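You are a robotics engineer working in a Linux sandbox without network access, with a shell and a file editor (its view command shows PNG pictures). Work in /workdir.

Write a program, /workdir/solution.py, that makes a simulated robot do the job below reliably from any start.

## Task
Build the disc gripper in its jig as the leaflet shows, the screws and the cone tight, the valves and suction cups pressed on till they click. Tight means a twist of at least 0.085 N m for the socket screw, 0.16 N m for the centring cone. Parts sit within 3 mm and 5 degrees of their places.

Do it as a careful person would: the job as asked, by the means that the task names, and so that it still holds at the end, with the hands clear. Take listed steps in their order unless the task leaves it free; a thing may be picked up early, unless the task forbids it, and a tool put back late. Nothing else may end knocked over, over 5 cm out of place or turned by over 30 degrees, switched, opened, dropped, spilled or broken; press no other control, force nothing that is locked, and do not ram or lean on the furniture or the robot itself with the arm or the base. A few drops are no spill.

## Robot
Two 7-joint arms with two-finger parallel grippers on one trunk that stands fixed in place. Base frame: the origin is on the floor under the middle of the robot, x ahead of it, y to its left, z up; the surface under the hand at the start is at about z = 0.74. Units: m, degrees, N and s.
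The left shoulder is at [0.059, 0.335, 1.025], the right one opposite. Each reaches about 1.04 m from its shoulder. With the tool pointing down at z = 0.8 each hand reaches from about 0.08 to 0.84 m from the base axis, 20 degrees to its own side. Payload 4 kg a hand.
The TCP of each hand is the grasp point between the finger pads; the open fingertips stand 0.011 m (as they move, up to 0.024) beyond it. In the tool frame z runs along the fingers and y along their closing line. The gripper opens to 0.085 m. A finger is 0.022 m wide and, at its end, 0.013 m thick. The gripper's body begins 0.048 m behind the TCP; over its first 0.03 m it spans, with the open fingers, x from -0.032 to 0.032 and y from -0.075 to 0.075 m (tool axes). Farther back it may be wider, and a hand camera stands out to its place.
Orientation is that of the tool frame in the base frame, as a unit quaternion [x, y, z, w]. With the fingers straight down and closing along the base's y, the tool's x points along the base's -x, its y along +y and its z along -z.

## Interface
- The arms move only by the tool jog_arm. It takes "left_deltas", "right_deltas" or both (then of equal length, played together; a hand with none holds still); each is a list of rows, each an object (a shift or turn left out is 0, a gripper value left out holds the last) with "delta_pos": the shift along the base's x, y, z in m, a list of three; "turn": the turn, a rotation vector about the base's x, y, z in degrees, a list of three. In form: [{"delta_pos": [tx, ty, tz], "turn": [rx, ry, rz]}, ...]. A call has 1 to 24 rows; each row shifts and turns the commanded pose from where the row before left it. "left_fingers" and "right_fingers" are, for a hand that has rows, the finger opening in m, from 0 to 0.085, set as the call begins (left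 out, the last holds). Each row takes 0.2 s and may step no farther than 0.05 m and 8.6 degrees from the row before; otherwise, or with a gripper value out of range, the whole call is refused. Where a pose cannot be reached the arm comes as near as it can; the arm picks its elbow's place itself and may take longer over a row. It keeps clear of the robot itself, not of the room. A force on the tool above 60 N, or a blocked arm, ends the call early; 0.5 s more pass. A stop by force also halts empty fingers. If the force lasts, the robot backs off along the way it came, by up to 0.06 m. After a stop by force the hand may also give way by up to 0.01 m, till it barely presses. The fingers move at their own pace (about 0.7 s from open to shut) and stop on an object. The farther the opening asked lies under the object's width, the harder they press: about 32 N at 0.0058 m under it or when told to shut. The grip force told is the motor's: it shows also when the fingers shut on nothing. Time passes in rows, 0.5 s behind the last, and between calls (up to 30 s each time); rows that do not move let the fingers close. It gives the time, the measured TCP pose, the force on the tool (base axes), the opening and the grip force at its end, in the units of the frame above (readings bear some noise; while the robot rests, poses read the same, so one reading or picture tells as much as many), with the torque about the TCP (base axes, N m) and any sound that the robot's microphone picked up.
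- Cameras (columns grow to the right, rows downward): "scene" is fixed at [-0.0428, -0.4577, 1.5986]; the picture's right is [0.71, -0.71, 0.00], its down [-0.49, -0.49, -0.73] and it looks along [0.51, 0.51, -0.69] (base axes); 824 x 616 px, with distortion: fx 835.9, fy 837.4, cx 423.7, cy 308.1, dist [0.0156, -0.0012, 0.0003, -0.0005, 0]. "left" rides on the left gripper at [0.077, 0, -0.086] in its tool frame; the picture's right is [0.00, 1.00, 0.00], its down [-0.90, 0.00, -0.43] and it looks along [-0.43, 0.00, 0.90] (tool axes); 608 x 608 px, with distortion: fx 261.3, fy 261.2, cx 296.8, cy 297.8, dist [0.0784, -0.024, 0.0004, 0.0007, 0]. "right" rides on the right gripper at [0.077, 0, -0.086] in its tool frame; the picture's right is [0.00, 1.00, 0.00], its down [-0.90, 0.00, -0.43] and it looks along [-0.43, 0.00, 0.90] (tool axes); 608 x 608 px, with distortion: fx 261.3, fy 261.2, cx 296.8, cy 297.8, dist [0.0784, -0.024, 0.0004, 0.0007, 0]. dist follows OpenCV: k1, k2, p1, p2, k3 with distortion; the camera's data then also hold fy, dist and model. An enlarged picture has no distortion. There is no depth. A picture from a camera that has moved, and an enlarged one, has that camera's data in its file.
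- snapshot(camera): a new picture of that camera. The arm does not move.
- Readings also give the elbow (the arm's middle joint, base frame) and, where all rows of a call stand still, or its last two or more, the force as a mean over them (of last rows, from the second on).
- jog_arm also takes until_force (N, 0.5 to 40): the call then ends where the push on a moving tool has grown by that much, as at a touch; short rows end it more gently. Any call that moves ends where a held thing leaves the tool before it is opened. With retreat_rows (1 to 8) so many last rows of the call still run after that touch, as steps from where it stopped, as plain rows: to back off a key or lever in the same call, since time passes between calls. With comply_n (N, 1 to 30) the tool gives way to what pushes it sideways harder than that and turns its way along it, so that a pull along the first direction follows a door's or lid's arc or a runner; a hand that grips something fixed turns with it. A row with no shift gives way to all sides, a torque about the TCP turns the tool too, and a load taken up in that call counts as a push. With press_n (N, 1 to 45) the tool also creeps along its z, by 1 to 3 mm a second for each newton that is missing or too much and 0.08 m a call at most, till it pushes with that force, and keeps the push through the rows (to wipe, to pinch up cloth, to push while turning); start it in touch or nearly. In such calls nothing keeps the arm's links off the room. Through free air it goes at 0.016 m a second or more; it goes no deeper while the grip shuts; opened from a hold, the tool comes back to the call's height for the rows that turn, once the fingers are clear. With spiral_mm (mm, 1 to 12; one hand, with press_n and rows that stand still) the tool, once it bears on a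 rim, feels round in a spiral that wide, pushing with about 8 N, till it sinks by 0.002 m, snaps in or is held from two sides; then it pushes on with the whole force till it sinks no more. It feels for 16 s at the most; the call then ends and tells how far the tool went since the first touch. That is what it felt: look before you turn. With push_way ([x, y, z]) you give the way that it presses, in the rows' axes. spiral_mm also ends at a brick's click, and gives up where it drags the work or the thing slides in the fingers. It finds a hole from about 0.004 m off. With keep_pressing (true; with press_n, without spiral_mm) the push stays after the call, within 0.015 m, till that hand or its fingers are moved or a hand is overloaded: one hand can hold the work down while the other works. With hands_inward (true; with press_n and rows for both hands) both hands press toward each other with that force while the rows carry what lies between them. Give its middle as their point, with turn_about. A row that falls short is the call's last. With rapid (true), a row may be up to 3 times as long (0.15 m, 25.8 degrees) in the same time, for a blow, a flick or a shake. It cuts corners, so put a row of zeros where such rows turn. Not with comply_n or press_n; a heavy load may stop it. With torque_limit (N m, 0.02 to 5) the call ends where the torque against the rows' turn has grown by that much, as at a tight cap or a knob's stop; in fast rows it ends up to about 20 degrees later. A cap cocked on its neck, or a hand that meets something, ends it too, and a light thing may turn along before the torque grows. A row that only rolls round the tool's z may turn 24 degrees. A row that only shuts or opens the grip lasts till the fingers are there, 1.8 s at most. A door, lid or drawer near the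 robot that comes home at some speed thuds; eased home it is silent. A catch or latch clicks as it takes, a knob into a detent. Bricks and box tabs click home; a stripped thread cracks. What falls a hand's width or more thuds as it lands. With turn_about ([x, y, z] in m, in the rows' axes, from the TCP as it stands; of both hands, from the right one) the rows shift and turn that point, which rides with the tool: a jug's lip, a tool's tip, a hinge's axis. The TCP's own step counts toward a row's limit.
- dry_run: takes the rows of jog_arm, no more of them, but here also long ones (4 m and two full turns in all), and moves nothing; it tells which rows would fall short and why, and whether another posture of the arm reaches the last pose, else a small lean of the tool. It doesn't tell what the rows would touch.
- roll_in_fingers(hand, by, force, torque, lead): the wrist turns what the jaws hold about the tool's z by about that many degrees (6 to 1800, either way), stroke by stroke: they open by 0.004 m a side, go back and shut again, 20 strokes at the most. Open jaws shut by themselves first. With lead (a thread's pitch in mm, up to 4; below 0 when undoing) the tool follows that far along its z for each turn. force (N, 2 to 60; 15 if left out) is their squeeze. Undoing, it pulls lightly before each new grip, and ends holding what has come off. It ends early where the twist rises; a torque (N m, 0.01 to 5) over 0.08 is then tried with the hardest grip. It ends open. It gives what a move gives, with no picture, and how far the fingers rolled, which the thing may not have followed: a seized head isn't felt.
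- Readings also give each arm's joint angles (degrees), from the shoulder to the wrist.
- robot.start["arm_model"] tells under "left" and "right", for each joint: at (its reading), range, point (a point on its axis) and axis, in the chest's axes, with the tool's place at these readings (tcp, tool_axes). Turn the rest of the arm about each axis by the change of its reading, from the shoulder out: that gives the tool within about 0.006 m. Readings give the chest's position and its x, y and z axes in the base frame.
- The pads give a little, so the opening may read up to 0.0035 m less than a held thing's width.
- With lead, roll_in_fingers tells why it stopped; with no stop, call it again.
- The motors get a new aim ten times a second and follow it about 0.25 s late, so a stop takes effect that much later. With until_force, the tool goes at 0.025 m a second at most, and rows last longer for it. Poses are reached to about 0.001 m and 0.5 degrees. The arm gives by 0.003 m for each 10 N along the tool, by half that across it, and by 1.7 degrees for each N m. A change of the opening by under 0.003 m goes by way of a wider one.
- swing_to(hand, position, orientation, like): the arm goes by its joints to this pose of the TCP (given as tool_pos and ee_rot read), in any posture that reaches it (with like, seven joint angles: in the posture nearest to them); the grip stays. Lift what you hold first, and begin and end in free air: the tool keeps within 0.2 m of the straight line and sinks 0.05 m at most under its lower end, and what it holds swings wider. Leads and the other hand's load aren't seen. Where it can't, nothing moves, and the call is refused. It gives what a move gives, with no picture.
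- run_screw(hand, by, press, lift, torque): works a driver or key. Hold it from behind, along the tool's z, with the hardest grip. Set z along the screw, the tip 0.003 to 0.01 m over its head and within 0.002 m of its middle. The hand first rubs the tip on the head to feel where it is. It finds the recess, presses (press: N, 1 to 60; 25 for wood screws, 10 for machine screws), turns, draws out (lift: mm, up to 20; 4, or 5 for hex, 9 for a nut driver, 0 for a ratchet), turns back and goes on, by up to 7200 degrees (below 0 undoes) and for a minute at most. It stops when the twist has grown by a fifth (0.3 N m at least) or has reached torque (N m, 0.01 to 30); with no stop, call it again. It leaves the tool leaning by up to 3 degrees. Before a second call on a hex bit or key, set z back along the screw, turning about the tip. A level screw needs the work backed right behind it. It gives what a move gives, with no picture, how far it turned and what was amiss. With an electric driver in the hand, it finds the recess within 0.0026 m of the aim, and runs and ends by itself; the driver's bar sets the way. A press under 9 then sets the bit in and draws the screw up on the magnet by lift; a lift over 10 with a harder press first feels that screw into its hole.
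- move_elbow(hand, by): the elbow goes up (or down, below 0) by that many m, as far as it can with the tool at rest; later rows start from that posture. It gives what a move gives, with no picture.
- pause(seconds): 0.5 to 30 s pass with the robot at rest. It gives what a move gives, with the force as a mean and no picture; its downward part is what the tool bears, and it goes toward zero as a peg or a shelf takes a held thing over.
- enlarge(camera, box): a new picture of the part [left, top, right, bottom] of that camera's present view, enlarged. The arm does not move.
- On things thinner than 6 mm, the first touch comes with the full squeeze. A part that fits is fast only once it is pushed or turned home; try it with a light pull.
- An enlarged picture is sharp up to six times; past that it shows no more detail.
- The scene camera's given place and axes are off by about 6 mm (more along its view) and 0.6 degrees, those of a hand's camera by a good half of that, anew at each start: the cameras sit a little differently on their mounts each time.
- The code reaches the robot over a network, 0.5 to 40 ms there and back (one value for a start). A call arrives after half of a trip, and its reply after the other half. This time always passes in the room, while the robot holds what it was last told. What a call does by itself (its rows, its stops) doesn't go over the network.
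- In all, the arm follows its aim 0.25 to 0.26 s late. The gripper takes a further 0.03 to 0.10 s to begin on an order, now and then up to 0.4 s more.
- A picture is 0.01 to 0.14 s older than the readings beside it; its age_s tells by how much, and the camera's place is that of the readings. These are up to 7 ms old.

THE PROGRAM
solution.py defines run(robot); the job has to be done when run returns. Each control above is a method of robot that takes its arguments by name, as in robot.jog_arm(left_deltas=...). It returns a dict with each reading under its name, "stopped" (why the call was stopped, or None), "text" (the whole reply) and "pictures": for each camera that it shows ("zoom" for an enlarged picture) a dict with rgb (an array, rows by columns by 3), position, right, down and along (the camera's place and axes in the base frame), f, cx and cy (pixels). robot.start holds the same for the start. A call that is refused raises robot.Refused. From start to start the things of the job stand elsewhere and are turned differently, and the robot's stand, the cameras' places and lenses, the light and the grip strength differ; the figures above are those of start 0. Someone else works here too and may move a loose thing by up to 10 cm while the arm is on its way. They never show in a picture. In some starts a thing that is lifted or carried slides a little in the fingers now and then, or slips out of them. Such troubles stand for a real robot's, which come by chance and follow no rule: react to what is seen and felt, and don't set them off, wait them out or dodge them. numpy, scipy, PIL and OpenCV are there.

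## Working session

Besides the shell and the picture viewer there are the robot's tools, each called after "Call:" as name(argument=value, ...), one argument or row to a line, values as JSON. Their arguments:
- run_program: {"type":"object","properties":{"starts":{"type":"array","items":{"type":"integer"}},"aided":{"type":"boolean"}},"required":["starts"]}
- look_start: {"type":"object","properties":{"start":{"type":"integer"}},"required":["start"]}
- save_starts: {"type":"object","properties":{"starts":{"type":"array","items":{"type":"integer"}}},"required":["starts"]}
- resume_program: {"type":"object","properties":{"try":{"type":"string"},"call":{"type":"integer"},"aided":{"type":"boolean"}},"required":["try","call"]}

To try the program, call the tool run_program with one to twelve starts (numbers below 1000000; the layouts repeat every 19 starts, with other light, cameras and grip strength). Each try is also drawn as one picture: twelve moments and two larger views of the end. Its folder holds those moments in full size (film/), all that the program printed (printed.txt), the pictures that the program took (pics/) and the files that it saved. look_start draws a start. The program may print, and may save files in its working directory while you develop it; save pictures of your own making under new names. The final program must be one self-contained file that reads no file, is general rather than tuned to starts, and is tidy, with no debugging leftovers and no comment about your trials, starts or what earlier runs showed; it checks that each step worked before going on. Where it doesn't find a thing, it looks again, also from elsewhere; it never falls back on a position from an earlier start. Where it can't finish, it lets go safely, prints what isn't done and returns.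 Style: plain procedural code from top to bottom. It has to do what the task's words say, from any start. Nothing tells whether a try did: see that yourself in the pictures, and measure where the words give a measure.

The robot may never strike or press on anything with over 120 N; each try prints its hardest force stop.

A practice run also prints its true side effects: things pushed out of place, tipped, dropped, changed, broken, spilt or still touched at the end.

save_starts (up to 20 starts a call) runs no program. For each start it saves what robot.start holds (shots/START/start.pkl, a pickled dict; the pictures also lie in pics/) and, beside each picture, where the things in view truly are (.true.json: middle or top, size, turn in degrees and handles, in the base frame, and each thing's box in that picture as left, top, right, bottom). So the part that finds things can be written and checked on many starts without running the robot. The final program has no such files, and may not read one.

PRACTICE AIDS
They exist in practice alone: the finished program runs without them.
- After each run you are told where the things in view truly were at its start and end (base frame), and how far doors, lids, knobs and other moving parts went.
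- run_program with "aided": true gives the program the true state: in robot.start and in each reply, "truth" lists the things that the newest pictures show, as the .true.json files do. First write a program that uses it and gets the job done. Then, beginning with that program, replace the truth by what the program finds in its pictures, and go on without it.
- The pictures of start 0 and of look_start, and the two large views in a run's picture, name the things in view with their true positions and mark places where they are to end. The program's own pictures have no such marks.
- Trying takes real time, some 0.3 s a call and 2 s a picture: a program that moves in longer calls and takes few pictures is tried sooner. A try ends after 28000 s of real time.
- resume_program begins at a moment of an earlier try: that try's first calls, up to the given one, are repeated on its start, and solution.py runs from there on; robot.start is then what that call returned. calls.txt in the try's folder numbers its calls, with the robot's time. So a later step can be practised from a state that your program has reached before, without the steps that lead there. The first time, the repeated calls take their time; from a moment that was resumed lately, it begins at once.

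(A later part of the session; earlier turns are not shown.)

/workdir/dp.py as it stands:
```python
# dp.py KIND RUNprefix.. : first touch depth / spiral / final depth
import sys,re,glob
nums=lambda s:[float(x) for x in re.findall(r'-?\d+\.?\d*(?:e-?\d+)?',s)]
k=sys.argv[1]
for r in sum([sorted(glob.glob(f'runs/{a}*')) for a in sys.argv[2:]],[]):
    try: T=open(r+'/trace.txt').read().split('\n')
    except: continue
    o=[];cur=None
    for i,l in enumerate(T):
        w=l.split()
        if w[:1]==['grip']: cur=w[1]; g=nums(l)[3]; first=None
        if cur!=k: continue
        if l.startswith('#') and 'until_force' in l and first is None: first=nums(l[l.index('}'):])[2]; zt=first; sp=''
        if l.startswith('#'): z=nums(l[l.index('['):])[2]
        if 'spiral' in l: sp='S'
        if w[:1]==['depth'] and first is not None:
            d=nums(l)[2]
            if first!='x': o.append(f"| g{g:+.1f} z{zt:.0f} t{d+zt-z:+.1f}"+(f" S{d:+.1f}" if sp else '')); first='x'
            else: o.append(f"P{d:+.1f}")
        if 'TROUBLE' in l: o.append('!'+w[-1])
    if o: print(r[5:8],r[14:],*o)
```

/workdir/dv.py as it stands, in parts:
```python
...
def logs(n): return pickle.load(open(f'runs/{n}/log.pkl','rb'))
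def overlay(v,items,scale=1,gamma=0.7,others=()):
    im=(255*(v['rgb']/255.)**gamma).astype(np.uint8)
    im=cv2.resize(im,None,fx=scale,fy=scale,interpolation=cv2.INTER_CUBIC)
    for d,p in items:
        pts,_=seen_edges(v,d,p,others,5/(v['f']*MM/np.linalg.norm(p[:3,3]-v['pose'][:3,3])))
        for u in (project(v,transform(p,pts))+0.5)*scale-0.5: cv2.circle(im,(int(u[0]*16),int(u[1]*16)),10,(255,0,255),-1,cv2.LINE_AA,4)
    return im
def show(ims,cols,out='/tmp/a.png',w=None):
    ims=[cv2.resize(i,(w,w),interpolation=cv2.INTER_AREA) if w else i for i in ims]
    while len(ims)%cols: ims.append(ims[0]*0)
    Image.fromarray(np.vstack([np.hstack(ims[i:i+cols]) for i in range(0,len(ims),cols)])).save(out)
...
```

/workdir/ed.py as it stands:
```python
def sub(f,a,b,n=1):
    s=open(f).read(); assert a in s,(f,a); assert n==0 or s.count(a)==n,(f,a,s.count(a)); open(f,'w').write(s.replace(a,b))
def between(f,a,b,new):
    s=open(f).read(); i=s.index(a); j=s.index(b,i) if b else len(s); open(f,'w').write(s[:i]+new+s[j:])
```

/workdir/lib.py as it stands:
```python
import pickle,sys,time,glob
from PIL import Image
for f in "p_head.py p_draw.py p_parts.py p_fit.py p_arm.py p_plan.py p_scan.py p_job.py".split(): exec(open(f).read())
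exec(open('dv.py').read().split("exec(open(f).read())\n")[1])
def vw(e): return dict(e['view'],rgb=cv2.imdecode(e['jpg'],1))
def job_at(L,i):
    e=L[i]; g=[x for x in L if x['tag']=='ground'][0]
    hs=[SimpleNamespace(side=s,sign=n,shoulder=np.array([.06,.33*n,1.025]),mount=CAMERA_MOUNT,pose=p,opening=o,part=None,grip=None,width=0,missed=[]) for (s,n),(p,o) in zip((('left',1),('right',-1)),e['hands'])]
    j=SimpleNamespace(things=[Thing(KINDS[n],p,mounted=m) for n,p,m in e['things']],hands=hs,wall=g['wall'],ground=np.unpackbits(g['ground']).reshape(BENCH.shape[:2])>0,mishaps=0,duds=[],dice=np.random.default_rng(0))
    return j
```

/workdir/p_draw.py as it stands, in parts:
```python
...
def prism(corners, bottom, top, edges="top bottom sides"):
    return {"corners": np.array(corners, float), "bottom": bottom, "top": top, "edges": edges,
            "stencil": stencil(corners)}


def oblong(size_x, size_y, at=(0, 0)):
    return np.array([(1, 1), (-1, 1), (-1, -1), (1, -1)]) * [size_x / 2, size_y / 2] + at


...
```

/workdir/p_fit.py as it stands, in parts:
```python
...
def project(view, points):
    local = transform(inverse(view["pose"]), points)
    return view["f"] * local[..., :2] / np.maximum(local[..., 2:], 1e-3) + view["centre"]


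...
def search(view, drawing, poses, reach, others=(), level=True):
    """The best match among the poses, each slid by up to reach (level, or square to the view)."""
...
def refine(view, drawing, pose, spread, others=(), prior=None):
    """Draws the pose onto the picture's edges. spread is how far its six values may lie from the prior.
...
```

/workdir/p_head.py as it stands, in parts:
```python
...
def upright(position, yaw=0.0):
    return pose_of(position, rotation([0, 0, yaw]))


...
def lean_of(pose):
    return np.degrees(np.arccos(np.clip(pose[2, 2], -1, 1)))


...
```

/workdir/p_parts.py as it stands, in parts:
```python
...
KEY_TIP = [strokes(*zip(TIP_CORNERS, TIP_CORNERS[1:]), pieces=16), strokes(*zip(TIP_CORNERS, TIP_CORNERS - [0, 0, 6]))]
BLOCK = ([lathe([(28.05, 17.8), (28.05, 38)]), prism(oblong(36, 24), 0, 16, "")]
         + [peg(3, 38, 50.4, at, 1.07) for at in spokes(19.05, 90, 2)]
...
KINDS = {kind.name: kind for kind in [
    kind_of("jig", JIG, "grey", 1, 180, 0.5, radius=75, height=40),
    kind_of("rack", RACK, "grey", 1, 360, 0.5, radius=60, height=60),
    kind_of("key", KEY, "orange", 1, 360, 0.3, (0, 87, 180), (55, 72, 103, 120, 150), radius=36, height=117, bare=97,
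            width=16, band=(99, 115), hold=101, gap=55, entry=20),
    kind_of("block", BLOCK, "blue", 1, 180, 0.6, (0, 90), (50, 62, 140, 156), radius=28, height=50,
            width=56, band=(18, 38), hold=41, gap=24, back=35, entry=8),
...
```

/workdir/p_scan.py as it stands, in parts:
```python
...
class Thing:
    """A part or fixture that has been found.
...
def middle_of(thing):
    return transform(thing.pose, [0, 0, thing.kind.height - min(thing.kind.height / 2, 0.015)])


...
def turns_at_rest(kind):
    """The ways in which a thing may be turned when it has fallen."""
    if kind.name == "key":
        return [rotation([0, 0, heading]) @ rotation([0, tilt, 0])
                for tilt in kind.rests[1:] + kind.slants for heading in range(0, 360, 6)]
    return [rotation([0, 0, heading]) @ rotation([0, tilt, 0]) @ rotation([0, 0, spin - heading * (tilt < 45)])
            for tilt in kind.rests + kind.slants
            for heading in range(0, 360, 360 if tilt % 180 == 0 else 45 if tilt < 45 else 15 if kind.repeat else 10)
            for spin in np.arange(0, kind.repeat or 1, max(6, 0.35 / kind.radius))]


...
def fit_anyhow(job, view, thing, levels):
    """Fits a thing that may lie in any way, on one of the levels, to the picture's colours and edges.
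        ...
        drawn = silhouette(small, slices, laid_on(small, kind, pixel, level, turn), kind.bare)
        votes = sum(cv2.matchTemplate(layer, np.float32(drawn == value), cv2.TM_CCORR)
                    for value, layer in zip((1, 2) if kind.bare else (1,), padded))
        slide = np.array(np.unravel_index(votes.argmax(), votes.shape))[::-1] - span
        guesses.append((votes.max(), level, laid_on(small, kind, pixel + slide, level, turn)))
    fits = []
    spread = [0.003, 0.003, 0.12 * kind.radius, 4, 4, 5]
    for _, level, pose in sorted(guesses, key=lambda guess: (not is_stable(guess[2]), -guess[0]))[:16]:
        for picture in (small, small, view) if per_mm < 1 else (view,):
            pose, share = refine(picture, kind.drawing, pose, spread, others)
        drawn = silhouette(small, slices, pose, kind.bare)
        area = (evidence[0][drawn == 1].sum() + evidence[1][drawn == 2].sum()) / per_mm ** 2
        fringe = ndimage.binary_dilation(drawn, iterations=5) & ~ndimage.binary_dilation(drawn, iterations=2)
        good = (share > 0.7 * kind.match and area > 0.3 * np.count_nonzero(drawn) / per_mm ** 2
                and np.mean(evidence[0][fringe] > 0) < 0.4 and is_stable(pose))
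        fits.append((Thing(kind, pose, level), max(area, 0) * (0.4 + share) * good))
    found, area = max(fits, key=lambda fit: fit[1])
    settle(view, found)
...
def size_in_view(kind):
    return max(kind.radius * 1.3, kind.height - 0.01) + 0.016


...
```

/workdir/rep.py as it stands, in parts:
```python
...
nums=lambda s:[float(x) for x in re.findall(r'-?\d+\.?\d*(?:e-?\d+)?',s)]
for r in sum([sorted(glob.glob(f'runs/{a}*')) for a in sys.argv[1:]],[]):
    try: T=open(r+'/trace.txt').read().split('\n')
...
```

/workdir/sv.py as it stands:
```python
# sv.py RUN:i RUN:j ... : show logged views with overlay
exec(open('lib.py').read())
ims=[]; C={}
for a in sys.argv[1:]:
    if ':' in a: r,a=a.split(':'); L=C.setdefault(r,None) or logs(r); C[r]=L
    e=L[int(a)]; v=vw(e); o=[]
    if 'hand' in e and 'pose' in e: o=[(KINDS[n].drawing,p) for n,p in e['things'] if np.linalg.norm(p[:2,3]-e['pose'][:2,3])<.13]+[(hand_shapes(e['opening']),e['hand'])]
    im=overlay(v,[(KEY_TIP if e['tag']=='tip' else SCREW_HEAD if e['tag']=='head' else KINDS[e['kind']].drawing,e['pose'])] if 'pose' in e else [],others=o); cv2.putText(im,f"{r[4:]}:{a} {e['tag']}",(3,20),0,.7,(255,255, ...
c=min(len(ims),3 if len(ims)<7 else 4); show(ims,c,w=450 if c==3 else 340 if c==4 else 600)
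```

Call:
run_program(
  starts=[0,1,2,3,4,5,6,7],
)

```text
start 0: the program ran to its end; ended at 304 s after 159 calls; force stops 0; side effects: grip wrist on the floor; picture: runs/037_start0/film.png
truly, at the start (base frame, m): wrist block middle [0.47, 0.121, 0.765], turned -127.0 degrees; cross plate middle [0.603, 0.336, 0.759], turned -65.0 degrees; coil spring middle [0.561, -0.187, 0.751], turned -10.0 degrees; coil spring middle [0.35, -0.256, 0.751], turned -157.0 degrees; coil spring middle [0.601, -0.078, 0.751], turned 79.0 degrees; coil spring middle [0.649, -0.153, 0.751], turned -12.0 degrees; socket screw middle [0.588, -0.17, 0.775], turned -90.0 degrees; socket screw middle [0.588, -0.21, 0.775], turned -90.0 degrees; centring cone middle [0.42, 0.384, 0.764], turned 123.0 degrees; red air valve middle [0.547, 0.186, 0.752], turned 161.0 degrees; red air valve middle [0.389, 0.22, 0.752], turned 163.0 degrees; red air valve middle [0.372, 0.478, 0.752], turned -36.0 degrees; red air valve middle [0.58, -0.004, 0.752], turned -48.0 degrees; suction cup middle [0.593, 0.197, 0.751], turned -33.0 degrees; suction cup middle [0.651, -0.09, 0.751], turned 74.0 degrees; suction cup middle [0.62, 0.037, 0.751], turned 99.0 degrees
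truly, at the end (base frame, m): wrist block middle [0.377, 1.75, 0.028], turned -82.0 degrees; cross plate middle [0.603, 0.336, 0.759], turned -65.0 degrees; coil spring middle [0.561, -0.187, 0.751], turned -10.0 degrees; coil spring middle [0.601, -0.078, 0.751], turned 79.0 degrees; coil spring middle [0.649, -0.153, 0.751], turned -12.0 degrees; socket screw middle [0.588, -0.17, 0.775], turned -90.0 degrees; socket screw middle [0.588, -0.21, 0.775], turned -90.0 degrees; centring cone middle [0.42, 0.384, 0.764], turned 123.0 degrees; red air valve middle [0.547, 0.186, 0.752], turned 161.0 degrees; red air valve middle [0.389, 0.22, 0.752], turned 163.0 degrees; red air valve middle [0.372, 0.478, 0.752], turned -36.0 degrees; red air valve middle [0.58, -0.004, 0.752], turned -48.0 degrees; suction cup middle [0.593, 0.197, 0.751], turned -33.0 degrees; suction cup middle [0.651, -0.09, 0.751], turned 74.0 degrees; suction cup middle [0.62, 0.037, 0.751], turned 99.0 degrees; suction cup middle [0.465, -0.406, 0.751], turned 36.0 degrees
Trying again, as the block has slipped from the fingers.
Stopped, as these are not found: block. Still to do: drops.

start 1: the program ran to its end; ended at 460 s after 177 calls; force stops 0; side effects: none; picture: runs/037_start1/film.png
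truly, at the start (base frame, m): wrist block middle [0.541, 0.095, 0.765], turned -26.0 degrees; cross plate middle [0.559, 0.342, 0.759], turned -81.0 degrees; coil spring middle [0.652, -0.447, 0.751], turned -53.0 degrees; coil spring middle [0.523, -0.369, 0.751], turned -37.0 degrees; coil spring middle [0.611, -0.133, 0.751], turned -3.0 degrees; coil spring middle [0.523, -0.15, 0.751], turned 147.0 degrees; socket screw middle [0.688, -0.22, 0.775], turned -90.0 degrees; socket screw middle [0.688, -0.26, 0.775], turned -90.0 degrees; centring cone middle [0.715, 0.002, 0.764], turned 151.0 degrees; red air valve middle [0.463, 0.057, 0.752], turned 48.0 degrees; red air valve middle [0.45, 0.11, 0.752], turned -50.0 degrees; red air valve middle [0.611, 0.043, 0.752], turned -166.0 degrees; red air valve middle [0.686, 0.07, 0.752], turned 94.0 degrees; suction cup middle [0.591, -0.192, 0.751], turned -81.0 degrees; suction cup middle [0.471, -0.153, 0.751], turned 91.0 degrees; suction cup middle [0.656, -0.079, 0.751], turned 69.0 degrees
truly, at the end (base frame, m): wrist block middle [0.568, -0.029, 0.79], turned -90.0 degrees; cross plate middle [0.569, -0.03, 0.822], turned 0.0 degrees; coil spring middle [0.652, -0.447, 0.751], turned -53.0 degrees; coil spring middle [0.523, -0.369, 0.751], turned -37.0 degrees; coil spring middle [0.611, -0.133, 0.751], turned -3.0 degrees; coil spring middle [0.523, -0.15, 0.751], turned 147.0 degrees; socket screw middle [0.688, -0.22, 0.775], turned -90.0 degrees; socket screw middle [0.688, -0.26, 0.775], turned -90.0 degrees; centring cone middle [0.715, 0.002, 0.764], turned 151.0 degrees; red air valve middle [0.463, 0.057, 0.752], turned 48.0 degrees; red air valve middle [0.45, 0.11, 0.752], turned -50.0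 degrees; red air valve middle [0.463, -0.029, 0.752], turned 165.0 degrees; red air valve middle [0.451, -0.088, 0.752], turned -130.0 degrees; suction cup middle [0.591, -0.192, 0.751], turned -81.0 degrees; suction cup middle [0.471, -0.153, 0.751], turned 91.0 degrees; suction cup middle [0.482, 0.194, 0.751], turned -105.0 degrees
Trying again, as the block has slipped from the fingers.
Trying again, as the plate has slipped from the fingers.
Trying again, as the plate has slipped from the fingers.

start 2: the program ran to its end; ended at 642 s after 220 calls; force stops 0; side effects: none; picture: runs/037_start2/film.png
truly, at the start (base frame, m): wrist block middle [0.379, 0.034, 0.765], turned 84.0 degrees; cross plate middle [0.471, 0.168, 0.759], turned 1.0 degrees; coil spring middle [0.342, -0.072, 0.751], turned -77.0 degrees; coil spring middle [0.626, -0.078, 0.751], turned -41.0 degrees; coil spring middle [0.587, -0.197, 0.751], turned 79.0 degrees; coil spring middle [0.44, -0.533, 0.751], turned -53.0 degrees; socket screw middle [0.588, -0.32, 0.775], turned -90.0 degrees; socket screw middle [0.588, -0.36, 0.775], turned -90.0 degrees; centring cone middle [0.351, -0.211, 0.764], turned -59.0 degrees; red air valve middle [0.532, -0.033, 0.752], turned 64.0 degrees; red air valve middle [0.368, 0.279, 0.752], turned -144.0 degrees; red air valve middle [0.516, -0.09, 0.752], turned -133.0 degrees; red air valve middle [0.445, -0.005, 0.752], turned 37.0 degrees; suction cup middle [0.444, -0.244, 0.751], turned 89.0 degrees; suction cup middle [0.39, -0.401, 0.751], turned -94.0 degrees; suction cup middle [0.607, -0.143, 0.751], turned 139.0 degrees
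truly, at the end (base frame, m): wrist block middle [0.468, -0.13, 0.79], turned 90.0 degrees; cross plate middle [0.469, -0.13, 0.822], turned 0.0 degrees; coil spring middle [0.342, -0.072, 0.751], turned -77.0 degrees; coil spring middle [0.626, -0.078, 0.751], turned -41.0 degrees; coil spring middle [0.587, -0.197, 0.751], turned 79.0 degrees; coil spring middle [0.44, -0.533, 0.751], turned -53.0 degrees; socket screw middle [0.588, -0.32, 0.775], turned -90.0 degrees; socket screw middle [0.588, -0.36, 0.775], turned -90.0 degrees; centring cone middle [0.351, -0.211, 0.764], turned -59.0 degrees; red air valve middle [0.429, 0.171, 0.752], turned -116.0 degrees; red air valve middle [0.368, 0.279, 0.752], turned -144.0 degrees; red air valve middle [0.573, 0.043, 0.752], turned 76.0 degrees; red air valve middle [0.444, -0.005, 0.752], turned 37.0 degrees; suction cup middle [0.444, -0.244, 0.751], turned 89.0 degrees; suction cup middle [0.39, -0.401, 0.751], turned -94.0 degrees; suction cup middle [0.607, -0.143, 0.751], turned 139.0 degrees
Trying again, as the block has slipped from the fingers.
Trying again, as the block does not go in.
Trying again, as the block does not go in.
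Trying again, as the plate has slipped from the fingers.
Trying again, as the plate has slipped from the fingers.
Trying again, as the valve is not where it was.
Trying again, as the plate is not where it was.

start 3: the program ran to its end; ended at 959 s after 313 calls; force stops 0; side effects: none; picture: runs/037_start3/film.png
truly, at the start (base frame, m): wrist block middle [0.636, -0.101, 0.765], turned 17.0 degrees; cross plate middle [0.612, 0.221, 0.759], turned 91.0 degrees; coil spring middle [0.727, -0.108, 0.751], turned -129.0 degrees; coil spring middle [0.634, -0.19, 0.751], turned -137.0 degrees; coil spring middle [0.62, -0.282, 0.751], turned 90.0 degrees; coil spring middle [0.517, -0.47, 0.751], turned 159.0 degrees; socket screw middle [0.688, -0.27, 0.775], turned -90.0 degrees; socket screw middle [0.688, -0.31, 0.775], turned -90.0 degrees; centring cone middle [0.545, -0.16, 0.764], turned 80.0 degrees; red air valve middle [0.505, 0.233, 0.752], turned -22.0 degrees; red air valve middle [0.613, 0.121, 0.752], turned 45.0 degrees; red air valve middle [0.461, 0.174, 0.752], turned 143.0 degrees; red air valve middle [0.469, 0.012, 0.752], turned 133.0 degrees; suction cup middle [0.509, -0.404, 0.751], turned -101.0 degrees; suction cup middle [0.496, -0.237, 0.751], turned 41.0 degrees; suction cup middle [0.6, 0.024, 0.751], turned 81.0 degrees
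truly, at the end (base frame, m): wrist block middle [0.568, -0.08, 0.79], turned 90.0 degrees; cross plate middle [0.569, -0.08, 0.822], turned -90.0 degrees; coil spring middle [0.727, -0.108, 0.751], turned -129.0 degrees; coil spring middle [0.634, -0.19, 0.751], turned -137.0 degrees; coil spring middle [0.62, -0.282, 0.751], turned 90.0 degrees; coil spring middle [0.517, -0.47, 0.751], turned 159.0 degrees; socket screw middle [0.688, -0.27, 0.775], turned -90.0 degrees; socket screw middle [0.688, -0.31, 0.775], turned -90.0 degrees; centring cone middle [0.545, -0.16, 0.764], turned 80.0 degrees; red air valve middle [0.505, 0.233, 0.752], turned -22.0 degrees; red air valve middle [0.61, 0.121, 0.752], turned 44.0 degrees; red air valve middle [0.461, 0.174, 0.752], turned 143.0 degrees; red air valve middle [0.469, 0.012, 0.752], turned 133.0 degrees; suction cup middle [0.509, -0.404, 0.751], turned -101.0 degrees; suction cup middle [0.496, -0.237, 0.751], turned 41.0 degrees; suction cup middle [0.595, 0.025, 0.751], turned 75.0 degrees
Trying again, as the block has slipped from the fingers.
Trying again, as the block is not where it was.
Trying again, as the block is not where it was.
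Trying again, as the block is not where it was.
Trying again, as the block is not where it was.
Trying again, as the block is not where it was.
Trying again, as the block is not where it was.
Trying again, as the plate has slipped from the fingers.
Trying again, as the plate has slipped from the fingers.
Trying again, as the valve is not where it was.

start 4: the program ran to its end; ended at 1424 s after 535 calls; force stops 0; side effects: none; picture: runs/037_start4/film.png
truly, at the start (base frame, m): wrist block middle [0.411, 0.077, 0.765], turned -28.0 degrees; cross plate middle [0.623, 0.282, 0.759], turned -56.0 degrees; coil spring middle [0.681, -0.063, 0.751], turned -60.0 degrees; coil spring middle [0.476, -0.101, 0.751], turned 105.0 degrees; coil spring middle [0.442, -0.216, 0.751], turned 129.0 degrees; coil spring middle [0.435, -0.14, 0.751], turned -48.0 degrees; socket screw middle [0.638, -0.12, 0.775], turned -90.0 degrees; socket screw middle [0.638, -0.16, 0.775], turned -90.0 degrees; centring cone middle [0.693, 0.039, 0.764], turned 132.0 degrees; red air valve middle [0.474, 0.321, 0.752], turned -25.0 degrees; red air valve middle [0.6, 0.414, 0.752], turned 132.0 degrees; red air valve middle [0.416, 0.254, 0.752], turned 92.0 degrees; red air valve middle [0.582, 0.152, 0.752], turned 89.0 degrees; suction cup middle [0.701, -0.209, 0.751], turned 1.0 degrees; suction cup middle [0.527, -0.235, 0.751], turned 34.0 degrees; suction cup middle [0.385, -0.186, 0.751], turned -137.0 degrees
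truly, at the end (base frame, m): wrist block middle [0.518, 0.07, 0.79], turned 90.0 degrees; cross plate middle [0.601, 0.122, 0.763], turned -69.0 degrees; coil spring middle [0.476, -0.101, 0.751], turned 105.0 degrees; coil spring middle [0.442, -0.216, 0.751], turned 129.0 degrees; coil spring middle [0.435, -0.14, 0.751], turned -48.0 degrees; socket screw middle [0.638, -0.12, 0.775], turned -90.0 degrees; socket screw middle [0.638, -0.16, 0.775], turned -90.0 degrees; centring cone middle [0.548, -0.075, 0.764], turned 71.0 degrees; red air valve middle [0.474, 0.321, 0.752], turned -25.0 degrees; red air valve middle [0.6, 0.414, 0.752], turned 132.0 degrees; red air valve middle [0.416, 0.254, 0.752], turned 92.0 degrees; red air valve middle [0.574, 0.158, 0.752], turned 52.0 degrees; suction cup middle [0.701, -0.209, 0.751], turned 1.0 degrees; suction cup middle [0.527, -0.235, 0.751], turned 34.0 degrees; suction cup middle [0.385, -0.186, 0.751], turned -137.0 degrees; suction cup middle [0.415, -0.351, 0.751], turned 99.0 degrees
Trying again, as the block has slipped from the fingers.
Trying again, as the block does not go in.
Trying again, as the plate has slipped from the fingers.
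Trying again, as the plate has slipped from the fingers.
Trying again, as the valve lies where no hand can get at it.
Trying again, as the plate lies where no hand can get at it.
Trying again, as the valve lies where no hand can get at it.
Trying again, as the plate lies where no hand can get at it.
Trying again, as the valve lies where no hand can get at it.
Trying again, as the plate lies where no hand can get at it.
Trying again, as the valve lies where no hand can get at it.
Trying again, as the plate lies where no hand can get at it.
Trying again, as the valve lies where no hand can get at it.
Trying again, as the plate lies where no hand can get at it.
Trying again, as the valve lies where no hand can get at it.
Trying again, as the plate lies where no hand can get at it.
Trying again, as the valve lies where no hand can get at it.
Trying again, as the plate lies where no hand can get at it.
Trying again, as the valve lies where no hand can get at it.
Trying again, as the plate lies where no hand can get at it.
Trying again, as the valve lies where no hand can get at it.
Trying again, as the plate lies where no hand can get at it.
Trying again, as the valve lies where no hand can get at it.
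Stopped, as a step keeps failing. Still to do: drops.

start 5: the program ran to its end; ended at 517 s after 191 calls; force stops 0; side effects: none; picture: runs/037_start5/film.png
truly, at the start (base frame, m): wrist block middle [0.73, 0.129, 0.765], turned -156.0 degrees; cross plate middle [0.638, 0.529, 0.759], turned 73.0 degrees; coil spring middle [0.455, 0.158, 0.751], turned 55.0 degrees; coil spring middle [0.527, 0.037, 0.751], turned -4.0 degrees; coil spring middle [0.498, -0.03, 0.751], turned 139.0 degrees; coil spring middle [0.546, -0.03, 0.751], turned 108.0 degrees; socket screw middle [0.688, -0.07, 0.775], turned -90.0 degrees; socket screw middle [0.688, -0.11, 0.775], turned -90.0 degrees; centring cone middle [0.674, 0.265, 0.764], turned 103.0 degrees; red air valve middle [0.544, 0.336, 0.752], turned 94.0 degrees; red air valve middle [0.444, 0.443, 0.752], turned 40.0 degrees; red air valve middle [0.556, 0.254, 0.752], turned -82.0 degrees; red air valve middle [0.518, 0.1, 0.752], turned 116.0 degrees; suction cup middle [0.673, 0.048, 0.751], turned -25.0 degrees; suction cup middle [0.464, 0.115, 0.751], turned 129.0 degrees; suction cup middle [0.514, -0.232, 0.751], turned -125.0 degrees
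truly, at the end (base frame, m): wrist block middle [0.568, 0.12, 0.79], turned 90.0 degrees; cross plate middle [0.569, 0.12, 0.822], turned 0.0 degrees; coil spring middle [0.455, 0.158, 0.751], turned 55.0 degrees; coil spring middle [0.527, 0.037, 0.751], turned -4.0 degrees; coil spring middle [0.498, -0.03, 0.751], turned 139.0 degrees; coil spring middle [0.546, -0.03, 0.751], turned 108.0 degrees; socket screw middle [0.688, -0.07, 0.775], turned -90.0 degrees; socket screw middle [0.688, -0.11, 0.775], turned -90.0 degrees; centring cone middle [0.687, 0.263, 0.764], turned 122.0 degrees; red air valve middle [0.544, 0.336, 0.752], turned 94.0 degrees; red air valve middle [0.444, 0.443, 0.752], turned 40.0 degrees; red air valve middle [0.573, -0.108, 0.752], turned 173.0 degrees; red air valve middle [0.467, -0.159, 0.752], turned -35.0 degrees; suction cup middle [0.673, 0.048, 0.751], turned -25.0 degrees; suction cup middle [0.464, 0.115, 0.751], turned 129.0 degrees; suction cup middle [0.514, -0.232, 0.751], turned -125.0 degrees
Trying again, as the block has slipped from the fingers.
Trying again, as the block does not go in.
Trying again, as the plate has slipped from the fingers.
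Trying again, as the plate has slipped from the fingers.

start 6: the program ran to its end; ended at 459 s after 165 calls; force stops 0; side effects: none; picture: runs/037_start6/film.png
truly, at the start (base frame, m): wrist block middle [0.392, 0.127, 0.765], turned -81.0 degrees; cross plate middle [0.536, 0.253, 0.759], turned 117.0 degrees; coil spring middle [0.581, 0.095, 0.751], turned -134.0 degrees; coil spring middle [0.444, -0.174, 0.751], turned -148.0 degrees; coil spring middle [0.516, -0.413, 0.751], turned 97.0 degrees; coil spring middle [0.534, -0.366, 0.751], turned -72.0 degrees; socket screw middle [0.588, -0.17, 0.775], turned -90.0 degrees; socket screw middle [0.588, -0.21, 0.775], turned -90.0 degrees; centring cone middle [0.39, 0.276, 0.764], turned 115.0 degrees; red air valve middle [0.375, 0.362, 0.752], turned -93.0 degrees; red air valve middle [0.379, 0.217, 0.752], turned 74.0 degrees; red air valve middle [0.35, 0.458, 0.752], turned -18.0 degrees; red air valve middle [0.531, 0.107, 0.752], turned -101.0 degrees; suction cup middle [0.536, -0.08, 0.751], turned -60.0 degrees; suction cup middle [0.47, -0.097, 0.751], turned -169.0 degrees; suction cup middle [0.617, 0.041, 0.751], turned -39.0 degrees
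truly, at the end (base frame, m): wrist block middle [0.468, 0.02, 0.79], turned 90.0 degrees; cross plate middle [0.469, 0.019, 0.822], turned -1.0 degrees; coil spring middle [0.583, 0.093, 0.751], turned -136.0 degrees; coil spring middle [0.444, -0.174, 0.751], turned -148.0 degrees; coil spring middle [0.516, -0.413, 0.751], turned 97.0 degrees; coil spring middle [0.534, -0.366, 0.751], turned -72.0 degrees; socket screw middle [0.588, -0.17, 0.775], turned -90.0 degrees; socket screw middle [0.588, -0.21, 0.775], turned -90.0 degrees; centring cone middle [0.37, 0.304, 0.764], turned 89.0 degrees; red air valve middle [0.375, 0.362, 0.752], turned -93.0 degrees; red air valve middle [0.379, 0.217, 0.752], turned 74.0 degrees; red air valve middle [0.35, 0.458, 0.752], turned -18.0 degrees; red air valve middle [0.531, 0.107, 0.752], turned -101.0 degrees; suction cup middle [0.536, -0.08, 0.751], turned -60.0 degrees; suction cup middle [0.47, -0.097, 0.751], turned -169.0 degrees; suction cup middle [0.617, 0.041, 0.751], turned -39.0 degrees
Trying again, as the block has slipped from the fingers.
Trying again, as the plate has slipped from the fingers.
Trying again, as the valve is not where it was.
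Trying again, as the plate has slipped from the fingers.

start 7: the program ran to its end; ended at 776 s after 273 calls; force stops 0; side effects: none; picture: runs/037_start7/film.png
truly, at the start (base frame, m): wrist block middle [0.606, 0.345, 0.765], turned -121.0 degrees; cross plate middle [0.765, -0.036, 0.759], turned 1.0 degrees; coil spring middle [0.569, -0.184, 0.751], turned 152.0 degrees; coil spring middle [0.577, -0.503, 0.751], turned 171.0 degrees; coil spring middle [0.485, -0.055, 0.751], turned 125.0 degrees; coil spring middle [0.542, -0.134, 0.751], turned 138.0 degrees; socket screw middle [0.738, -0.27, 0.775], turned -90.0 degrees; socket screw middle [0.738, -0.31, 0.775], turned -90.0 degrees; centring cone middle [0.691, 0.101, 0.764], turned -142.0 degrees; red air valve middle [0.487, 0.237, 0.752], turned -90.0 degrees; red air valve middle [0.74, 0.094, 0.752], turned 5.0 degrees; red air valve middle [0.615, 0.098, 0.752], turned -98.0 degrees; red air valve middle [0.588, 0.264, 0.752], turned 24.0 degrees; suction cup middle [0.532, -0.293, 0.751], turned -23.0 degrees; suction cup middle [0.735, -0.2, 0.751], turned -128.0 degrees; suction cup middle [0.585, -0.407, 0.751], turned 30.0 degrees
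truly, at the end (base frame, m): wrist block middle [0.618, -0.08, 0.79], turned 90.0 degrees; cross plate middle [0.618, -0.081, 0.822], turned 0.0 degrees; coil spring middle [0.569, -0.184, 0.751], turned 152.0 degrees; coil spring middle [0.577, -0.503, 0.751], turned 171.0 degrees; coil spring middle [0.485, -0.055, 0.751], turned 125.0 degrees; coil spring middle [0.523, 0.052, 0.751], turned -68.0 degrees; socket screw middle [0.738, -0.27, 0.775], turned -90.0 degrees; socket screw middle [0.738, -0.31, 0.775], turned -90.0 degrees; centring cone middle [0.691, 0.101, 0.764], turned -142.0 degrees; red air valve middle [0.487, 0.237, 0.752], turned -90.0 degrees; red air valve middle [0.74, 0.094, 0.752], turned 5.0 degrees; red air valve middle [0.615, 0.098, 0.752], turned -98.0 degrees; red air valve middle [0.589, 0.268, 0.752], turned 22.0 degrees; suction cup middle [0.532, -0.293, 0.751], turned -23.0 degrees; suction cup middle [0.735, -0.2, 0.751], turned -128.0 degrees; suction cup middle [0.585, -0.407, 0.751], turned 30.0 degrees
Trying again, as the block has slipped from the fingers.
Trying again, as the block is not where it was.
Trying again, as the block is not where it was.
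Trying again, as the block is not where it was.
Trying again, as the block does not go in.
Trying again, as the plate has slipped from the fingers.
Trying again, as the plate has slipped from the fingers.
```

```bash
cd /workdir && python3 dr.py 037 | cut -c1-1300; python3 dp.py block 037
```

```text
037_start0 
 block: drop@462,75,856 (thud, thud, thud, thud) UNSEEN:block19 UNSEEN:block45
037_start1 
 block: drop@540,94,840 <block19 542,95,775 t0> => ok 21s
 plate: drop@565,308,830 <plate26 564,304,764 t0> => ok 27s
 plate: drop@597,77,860 <plate29 594,85,782 t15> <valve30 685,69,752 t0> <valve33 451,-88,752 t0> SWING#137 <plate36 638,177,764 t0> => ok 142s => ok 191s
037_start2 
 block: drop@380,33,841 <block17 380,32,775 t0> => ok 25s !!#74 the block does not go in <block22 371,42,775 t0> !!#95 the block does not go in <block27 375,41,775 t0>
 plate: drop@476,133,829 <plate34 475,133,763 t0> => ok 35s
 plate: drop@490,25,845 <plate37 495,33,779 t12> <valve38 447,-5,752 t0 NONE> !!#146 the valve is not where it was <valve41 445,-5,752 t0> <plate42 493,34,779 t12> h:l0,>0 <valve45 429,171,752 t0> UNSEEN:plate47 !!#175 the plate is not where it was <plate48 498,31,778 t13> <valve49 445,-6,752 t0> <valve50 572,42,752 t0> h:valveNone <plate53 528,300,764 t0> => ok 205s => ok 252s
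037_start3 
 block: drop@559,-112,860 <block14 416,-89,749 t156> h:l-15,>90 UNSEEN:block16 !!#44 the block is not where it was <block17 422,-85,761 t157 NONE> <block20 417,-90,750 t153> h:l-15,>90 UNSEEN:block22 !!#57 the block is not where it was <block23 416,-87,754 t158> <block27 418,-90,755 t157> <block29 418,-86,766 t156> h:r-35,>90 UNSEEN:block31 !!#76 the block is not where it was <block32 418,-87,775 t0> => ok 188s UNSEEN:block34 !!#83 the block is not where it was <block35 421,-85,757 t154> <block39 423,-85,759 t144> h:l0,>91 UNSEEN:block41 !!#100 the block is not where it was <block42 422,-84,756 t157> h:r-15,>90 UNSEEN:block44 !!#107 the block is not where it was <block45 417,-88,756 t157> <block49 418,-90,751 t157> <block51 418,-86,765 t155> UNSEEN:block54 <block65 419,-88,759 t157> <block67 422,-85,756 t157 NONE> <block75 417,-88,754 t156> h:l-15,>90 h:l-35,>0 <block78 522,88,768 t90> h:l-35,>0 <block81 523,84,775 t0>
 plate: drop@610,25,857 <plate88 635,27,781 t15> <cup89 600,25,751 t0> <valve90 613,122,752 t0> h:cupNone <plate93 661,279,764 t0> => ok 98s
 plate: drop@639,123,847 <plate96 652,129,779 t16> <valve97 616,122,752 t0 NONE> !!#261 the valve is not where it was <valve98 617,129,748 t90 NONE> <valve102 616,124,752 t0> <plate103 655,133,772 t12> <plate106 660,283,764 t0> => ok 109s => ok 162s
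037_start4 
 block: SWING#30 !!#36 the block has slipped from the fingers <block12 412,77,775 t0> => ok 28s !!#53 the block does not go in <block17 550,-75,775 t0>
 plate: drop@621,285,823 <plate24 620,285,764 t0> => ok 34s
 plate: drop@576,123,861 <plate27 600,122,768 t3> <valve28 574,159,752 t0> h:valveNone h:plateNone !!#103 the valve lies where no hand can get at it <valve30 574,159,752 t0> <plate31 600,121,767 t3> h:plateNone h:valveNone <cone34 548,-73,773 t0> h:plateNone h:valveNone !!#122 the plate lies where no hand can get at it <plate36 601,122,767 t3> <valve37 574,158,752 t0> h:valveNone h:plateNone !!#126 the valve lies where no hand can get at it <valve39 573,157,752 t0> <valve41 572,158,752 t0> <valve43 573,160,752 t0> <valve54 573,158,752 t0> <valve66 574,158,752 t0> <plate67 601,122,765 t3> h:plateNone h:valveNone !!#184 the plate lies where no hand can get at it <plate69 602,124,766 t3> <valve70 574,160,752 t0> h:valveNone h:plateNone !!#188 the valve lies where no hand can get at it <valve72 573,159,752 t0> <plate73 599,124,767 t3> h:plateNone h:valveNone !!#192 the plate lies where no hand can get at it <plate75 600,122,767 t3> <plate78 598,123,766 t3> UNSEEN:plate82 <plate90 599,119,769 t3> SWING#253 <plate102 600,122,767 t3> <valve103 573,159,752 t0> h:valveNone h:plateNone !!#254 the valve lies where no hand can get at it <valve105 572,157,752 t0> <plate106 600,121,769 t3> h:plateNone h:valveNone !!#258 the plate lies where no hand can get at it <plate108 598,123,767 t3> <valv
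037_start5 
 block: drop@703,121,845 <block16 699,119,775 t0> => ok 28s !!#71 the block does not go in <block21 574,-139,775 t0>
 plate: drop@607,331,847 <plate30 604,318,764 t0> <valve31 543,334,752 t0> <cone32 687,262,773 t0> <valve33 555,252,752 t0> => ok 41s
 plate: drop@596,255,838 <plate36 607,260,770 t3> <valve37 552,246,748 t90> <cone38 687,263,773 t0> <valve39 543,336,752 t0> h:valveNone <plate42 603,488,764 t0> h:l-35,>0 <valve45 573,-108,752 t0> => ok 141s SWING#164 => ok 197s
037_start6 
 block: drop@434,88,849 <block15 393,264,768 t90> <cone16 371,302,773 t0> h:l-15,>90 h:l-35,>0 <block19 438,162,768 t90> h:l-35,>0 <block22 435,164,775 t0> => ok 129s
 plate: drop@518,100,858 <plate29 535,84,798 t25> <valve30 525,108,748 t90 NONE> !!#103 the valve is not where it was <valve33 531,107,752 t0> <plate34 536,83,797 t25> h:springNone <plate37 523,258,763 t0> => ok 101s
 plate: drop@523,257,823 <plate40 522,257,762 t0> => ok 43s => ok 99s
037_start7 
 block: drop@603,236,846 <block15 630,327,760 t156> h:l-15,>90 UNSEEN:block17 !!#57 the block is not where it was <block18 629,326,757 t156> h:l-15,>90 UNSEEN:block20 !!#63 the block is not where it was <block21 628,324,764 t158> <block25 637,323,773 t50 NONE> <block27 627,326,756 t159> UNSEEN:block29 <block33 625,321,762 t138> <block35 638,324,774 t50 NONE> <block50 628,323,764 t157> h:l-15,>90 UNSEEN:block52 !!#126 the block is not where it was <block53 636,323,774 t50 NONE> <block55 628,324,765 t155> h:l35,>90 h:l-35,>0 <block58 538,151,768 t90 NONE> <block60 537,149,768 t90> h:l-35,>0 SWING#163 <block63 533,145,775 t0> => ok 350s !!#179 the block does not go in <block68 544,138,775 t0>
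 plate: drop@662,-37,873 <plate75 682,-9,779 t16> <cone76 690,100,773 t0> <plate79 751,263,763 t0> => ok 79s
 plate: drop@716,188,836 <plate82 714,185,764 t0> <cone83 691,101,773 t0> <valve84 740,94,752 t0> => ok 32s => ok 82s
037 1 | g-1.2 z806 t+0.8 !fingers !fingers
037 2 !in | g-0.5 z819 t+13.5 S+13.2 !in | g+0.6 z821 t+14.6 S+15.0 | g+0.4 z805 t-1.4 !fingers !fingers !was !was
037 3 | g+0.2 z807 t+1.1 !fingers !fingers !was
037 4 !in | g+0.1 z820 t+14.2 S+15.0 | g+1.1 z820 t+13.2 S-0.0 !fingers !fingers !it !it !it !it !it !it !it !it !it !it !it !it !it !it !it !it !it !it !it
037 5 !in | g+0.8 z822 t+15.0 S+14.3 | g+0.7 z806 t-0.8 !fingers !fingers
037 6 | g+1.2 z807 t+0.1 !fingers !was !fingers
037 7 !in | g+0.2 z821 t+14.5 S+13.0 | g+0.4 z802 t-4.0 !fingers !fingers
```

```bash
cd /workdir && for r in 2 4 5 7; do grep -E "block|jig|depth" runs/037_start$r/trace.txt | grep -v scan | tail -n +2 | awk '/RESULT/{f=1} f||/anyhow/' | head -14 | sed -E 's/  +/ /g; s/\[ /[/g' | cut -c1-110; echo; done
```

```text
 anyhow block 17 [379.5 32.5 775. ] tilt 0 head -149 lv 0.74 area 4741 10.3
RESULT block ok
== block ('right', 6.9, 6.9, 0) 0.3
 measure block 19 [1.3 -0.9 -2.1 -0. -0. -0. ] [380.8 31.7 737.9] 0.75 
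 grip block 20 [-0.2 0. -0.5 -0.1 0.1 0.2] [-0.2 0. 40.5] 0.68 
 measure jig 21 [0.1 1.4 -2. -0.1 0. -0. ] [470.2 -129.8 740. ] 0.79 
!! TROUBLE the block does not go in
 depth [-12.5 -1.8 13.2 -0.1 0. 1. ]
 anyhow block 22 [370.8 42.2 775. ] tilt 0 head -70 lv 0.74 area 4237 11.9
== block ('left', 6.9, 6.9, 0) 0.3
 measure block 24 [0.9 -0. -0.5 0. 0.2 1.2] [371.7 42.2 739.5] 0.71 
 grip block 25 [0.7 0.2 0.6 -0.6 -0.4 -2.6] [0.7 0.2 41.6] 0.65 
 measure jig 26 [-2.3 -0.8 -1.8 0.1 0.2 -0.1] [468. -131. 740.] 0.75 
!! TROUBLE the block does not go in

 anyhow block 12 [411.6 77.1 775. ] tilt 0 head -107 lv 0.74 area 5323 13.5
RESULT block ok
== block ('left', 6.9, 6.9, 0) 0.3
 measure block 14 [1.6 -0.3 1. 0.2 -0.1 -0.2] [413.3 76.8 741. ] 0.76 
 grip block 15 [1.6 -0.2 0.1 0.5 0.1 -0.1] [1.6 -0.2 41.1] 0.71 
 measure jig 16 [-0.3 0.5 0.1 0.1 0.1 0.2] [517.1 69. 740. ] 0.82 
!! TROUBLE the block does not go in
 depth [-8.2 -3.6 15. -0.2 -0.4 -1. ]
 anyhow block 17 [549.8 -75.4 775. ] tilt 0 head 12 lv 0.74 area 4463 9.8
== block ('right', 6.9, 6.9, 0) 0.2
 measure block 19 [-1.2 -0.5 -1.3 0. 0.2 -4.5] [548.6 -75.9 738.7] 0.95 
 grip block 20 [-1. 0.1 1.1 -0.1 0.1 -0. ] [-1. 0.1 42.1] 0.9 
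 measure jig 21 [-0.7 2.4 -0. 0.1 0.1 -0. ] [516.4 71.5 740. ] 0.88 
 depth [-0.5 -2.6 -0. 0.9 -1.2 -0.3]

 anyhow block 16 [698.8 119.1 775. ] tilt 0 head 57 lv 0.74 area 5881 12.0
RESULT block ok
== block ('left', 6.9, 6.9, 0) 0.1
 measure block 18 [0.7 0.4 0.4 -0.1 0.1 0.5] [699.4 119.5 740.4] 0.72 
 grip block 19 [0. -0. 0.8 -0.2 -0.2 -0.3] [0. -0. 41.8] 0.7 
 measure jig 20 [1. 0.9 -0. 0. 0.1 -0.1] [567.5 122.3 740. ] 0.75 
!! TROUBLE the block does not go in
 depth [-11.1 -3.7 14.3 -0.2 -0.2 -1.5]
 anyhow block 21 [574.3 -138.8 775. ] tilt 0 head 72 lv 0.74 area 5681 10.7
== block ('right', 6.9, 6.9, 0) 0.3
 measure block 23 [2.1 -0.9 -0.3 0. -0. 0.2] [576.4 -139.7 739.7] 0.86 
 grip block 24 [2.7 -0. 0.7 0.2 0.1 0.1] [2.7 -0. 41.7] 0.88 
 measure jig 25 [3.4 -5. 0.1 -0.1 -0.1 0.1] [570.8 117.3 740. ] 0.75 
 depth [-0. 0. -0.8 0. -0. -0. ]

 anyhow block 15 [630.1 326.6 759.7] tilt 156 head 73 lv 0.74 area 4077 11.3
 anyhow block 18 [629.3 325.5 756.8] tilt 156 head 103 lv 0.74 area 3307 8.6
 anyhow block 21 [627.9 324. 764.3] tilt 158 head -162 lv 0.74 area 3373 8.3
 anyhow block 25 [637.4 323.4 773.3] tilt 50 head 0 lv 0.74 area 0 10.3
 anyhow block 27 [627.4 325.8 755.5] tilt 159 head 165 lv 0.74 area 3231 11.4
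 anyhow block 33 [625. 321.2 762.4] tilt 138 head -173 lv 0.74 area 4015 11.3
 anyhow block 35 [637.9 323.7 773.7] tilt 50 head 2 lv 0.74 area 0 9.1
 anyhow block 50 [628.3 322.9 764.3] tilt 157 head -147 lv 0.74 area 3246 9.5
 anyhow block 53 [635.8 323. 773.8] tilt 50 head -1 lv 0.74 area 0 11.7
 anyhow block 55 [627.5 323.6 765.1] tilt 155 head -177 lv 0.74 area 3374 13.6
 anyhow block 58 [537.8 150.6 767.7] tilt 90 head 76 lv 0.74 area 0 15.1
 anyhow block 60 [537.3 148.9 767.7] tilt 90 head 78 lv 0.74 area 2025 15.8
 anyhow block 63 [532.7 144.9 775. ] tilt 0 head -60 lv 0.74 area 5790 14.9
RESULT block ok
```

```bash
cd /workdir && python3 sv.py 037_start3:14 16 17 78 037_start7:15 17 58 037_start4:27 28 31 037_start2:17 47
```

```text
(no output)
```

View /tmp/a.png

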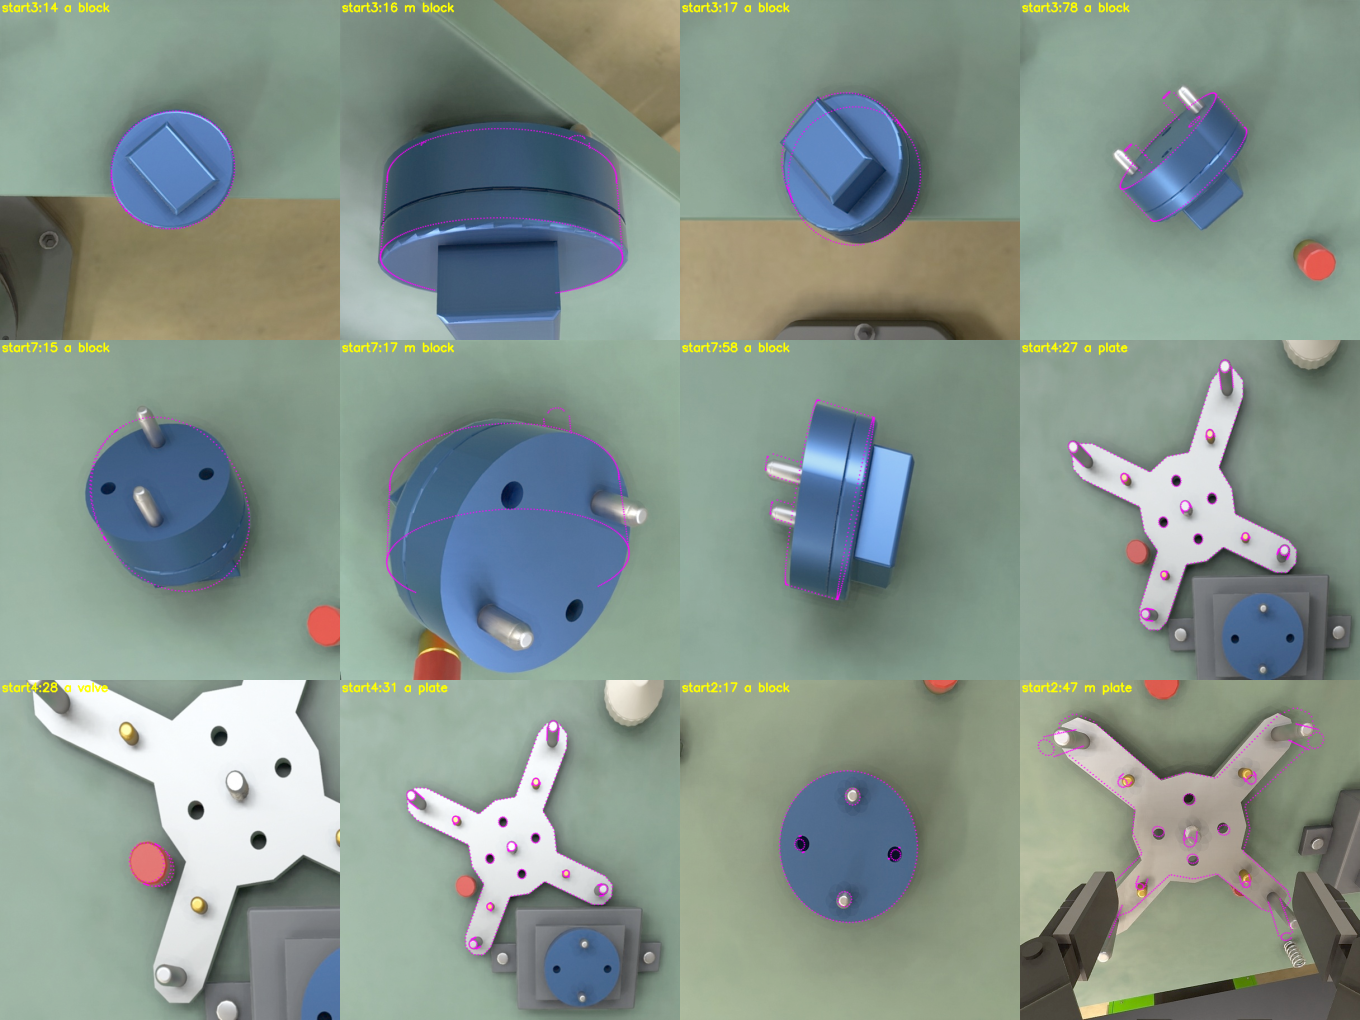

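```bash
cd /workdir && cat > ed11.py <<'E'
from ed import *
sub('p_parts.py','prism(oblong(36, 24), 0, 16, "")]','prism(oblong(36, 24), 0, 17.8, "bottom sides")]')
sub('p_parts.py','(0, 90), (50, 62, 140, 156),','(0, 90), (48, 61, 156),')
sub('p_scan.py','''            for spin in np.arange(0, kind.repeat or 1, max(6, 0.35 / kind.radius))]''','''            for spin in range(0, kind.repeat or 1, 90 if kind.name == "block" else 6)]''')
sub('p_scan.py','''        for picture in (small, small, view) if per_mm < 1 else (view,):
''','''        if kind.name == "block":
            pose = search(view, kind.drawing, [pose @ upright([0, 0, 0], spin) for spin in range(0, 180, 10)], 0.003, others)
        for picture in (small, small, view) if per_mm < 1 else (view,):
''')
E
python3 ed11.py; cat > rb.py <<'E'
# rb.py KIND RUN.. : refit all 'anyhow' entries of a kind
exec(open('lib.py').read())
import multiprocessing as mp
kind=sys.argv[1]; jobs=[]; C={}
for r in sum([sorted(glob.glob(f'runs/{a}*')) for a in sys.argv[2:]],[]):
    r=r[5:]; L=C[r]=logs(r); jobs+=[(r,i) for i,e in enumerate(L) if e['tag']=='a '+kind]
def f(a):
    r,i=a; L=C[r]; e=L[i]; j=job_at(L,i); v=vw(e); t=time.process_time(); th,area=fit_anyhow(j,v,Thing(KINDS[kind],e['guess']),e['levels'])
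    im=overlay(v,[(KINDS[kind].drawing,th.pose)]); c=project(v,middle_of(Thing(KINDS[kind],e['guess']))).astype(int); h=int(min(300,v['f']*size_in_view(KINDS[kind])/np.linalg.norm(th.pose[:3,3]-v['pose'][:3,3])*.8)); c=np.clip(c,h,608-h)
    s=refine(v,KINDS[kind].drawing,th.pose,[.001]*3+[1]*3)[1]
    im=cv2.resize(im[c[1]-h:c[1]+h,c[0]-h:c[0]+h],(220,220),interpolation=cv2.INTER_AREA); cv2.putText(im,f"{r[9:]}:{i} t{lean_of(th.pose):.0f} a{area:.0f} s{s:.2f} {time.process_time()-t:.0f}s",(2,14),0,.45,(255,255,0),1); return im
cv2.setNumThreads(1)
show(mp.Pool(2).map(f,jobs[:42]),7); print(len(jobs))
E
export OMP_NUM_THREADS=1 OPENBLAS_NUM_THREADS=1; time python3 rb.py block 037
```

```text
43
real	8m4.452s
user	13m46.339s
sys	0m10.649s
```

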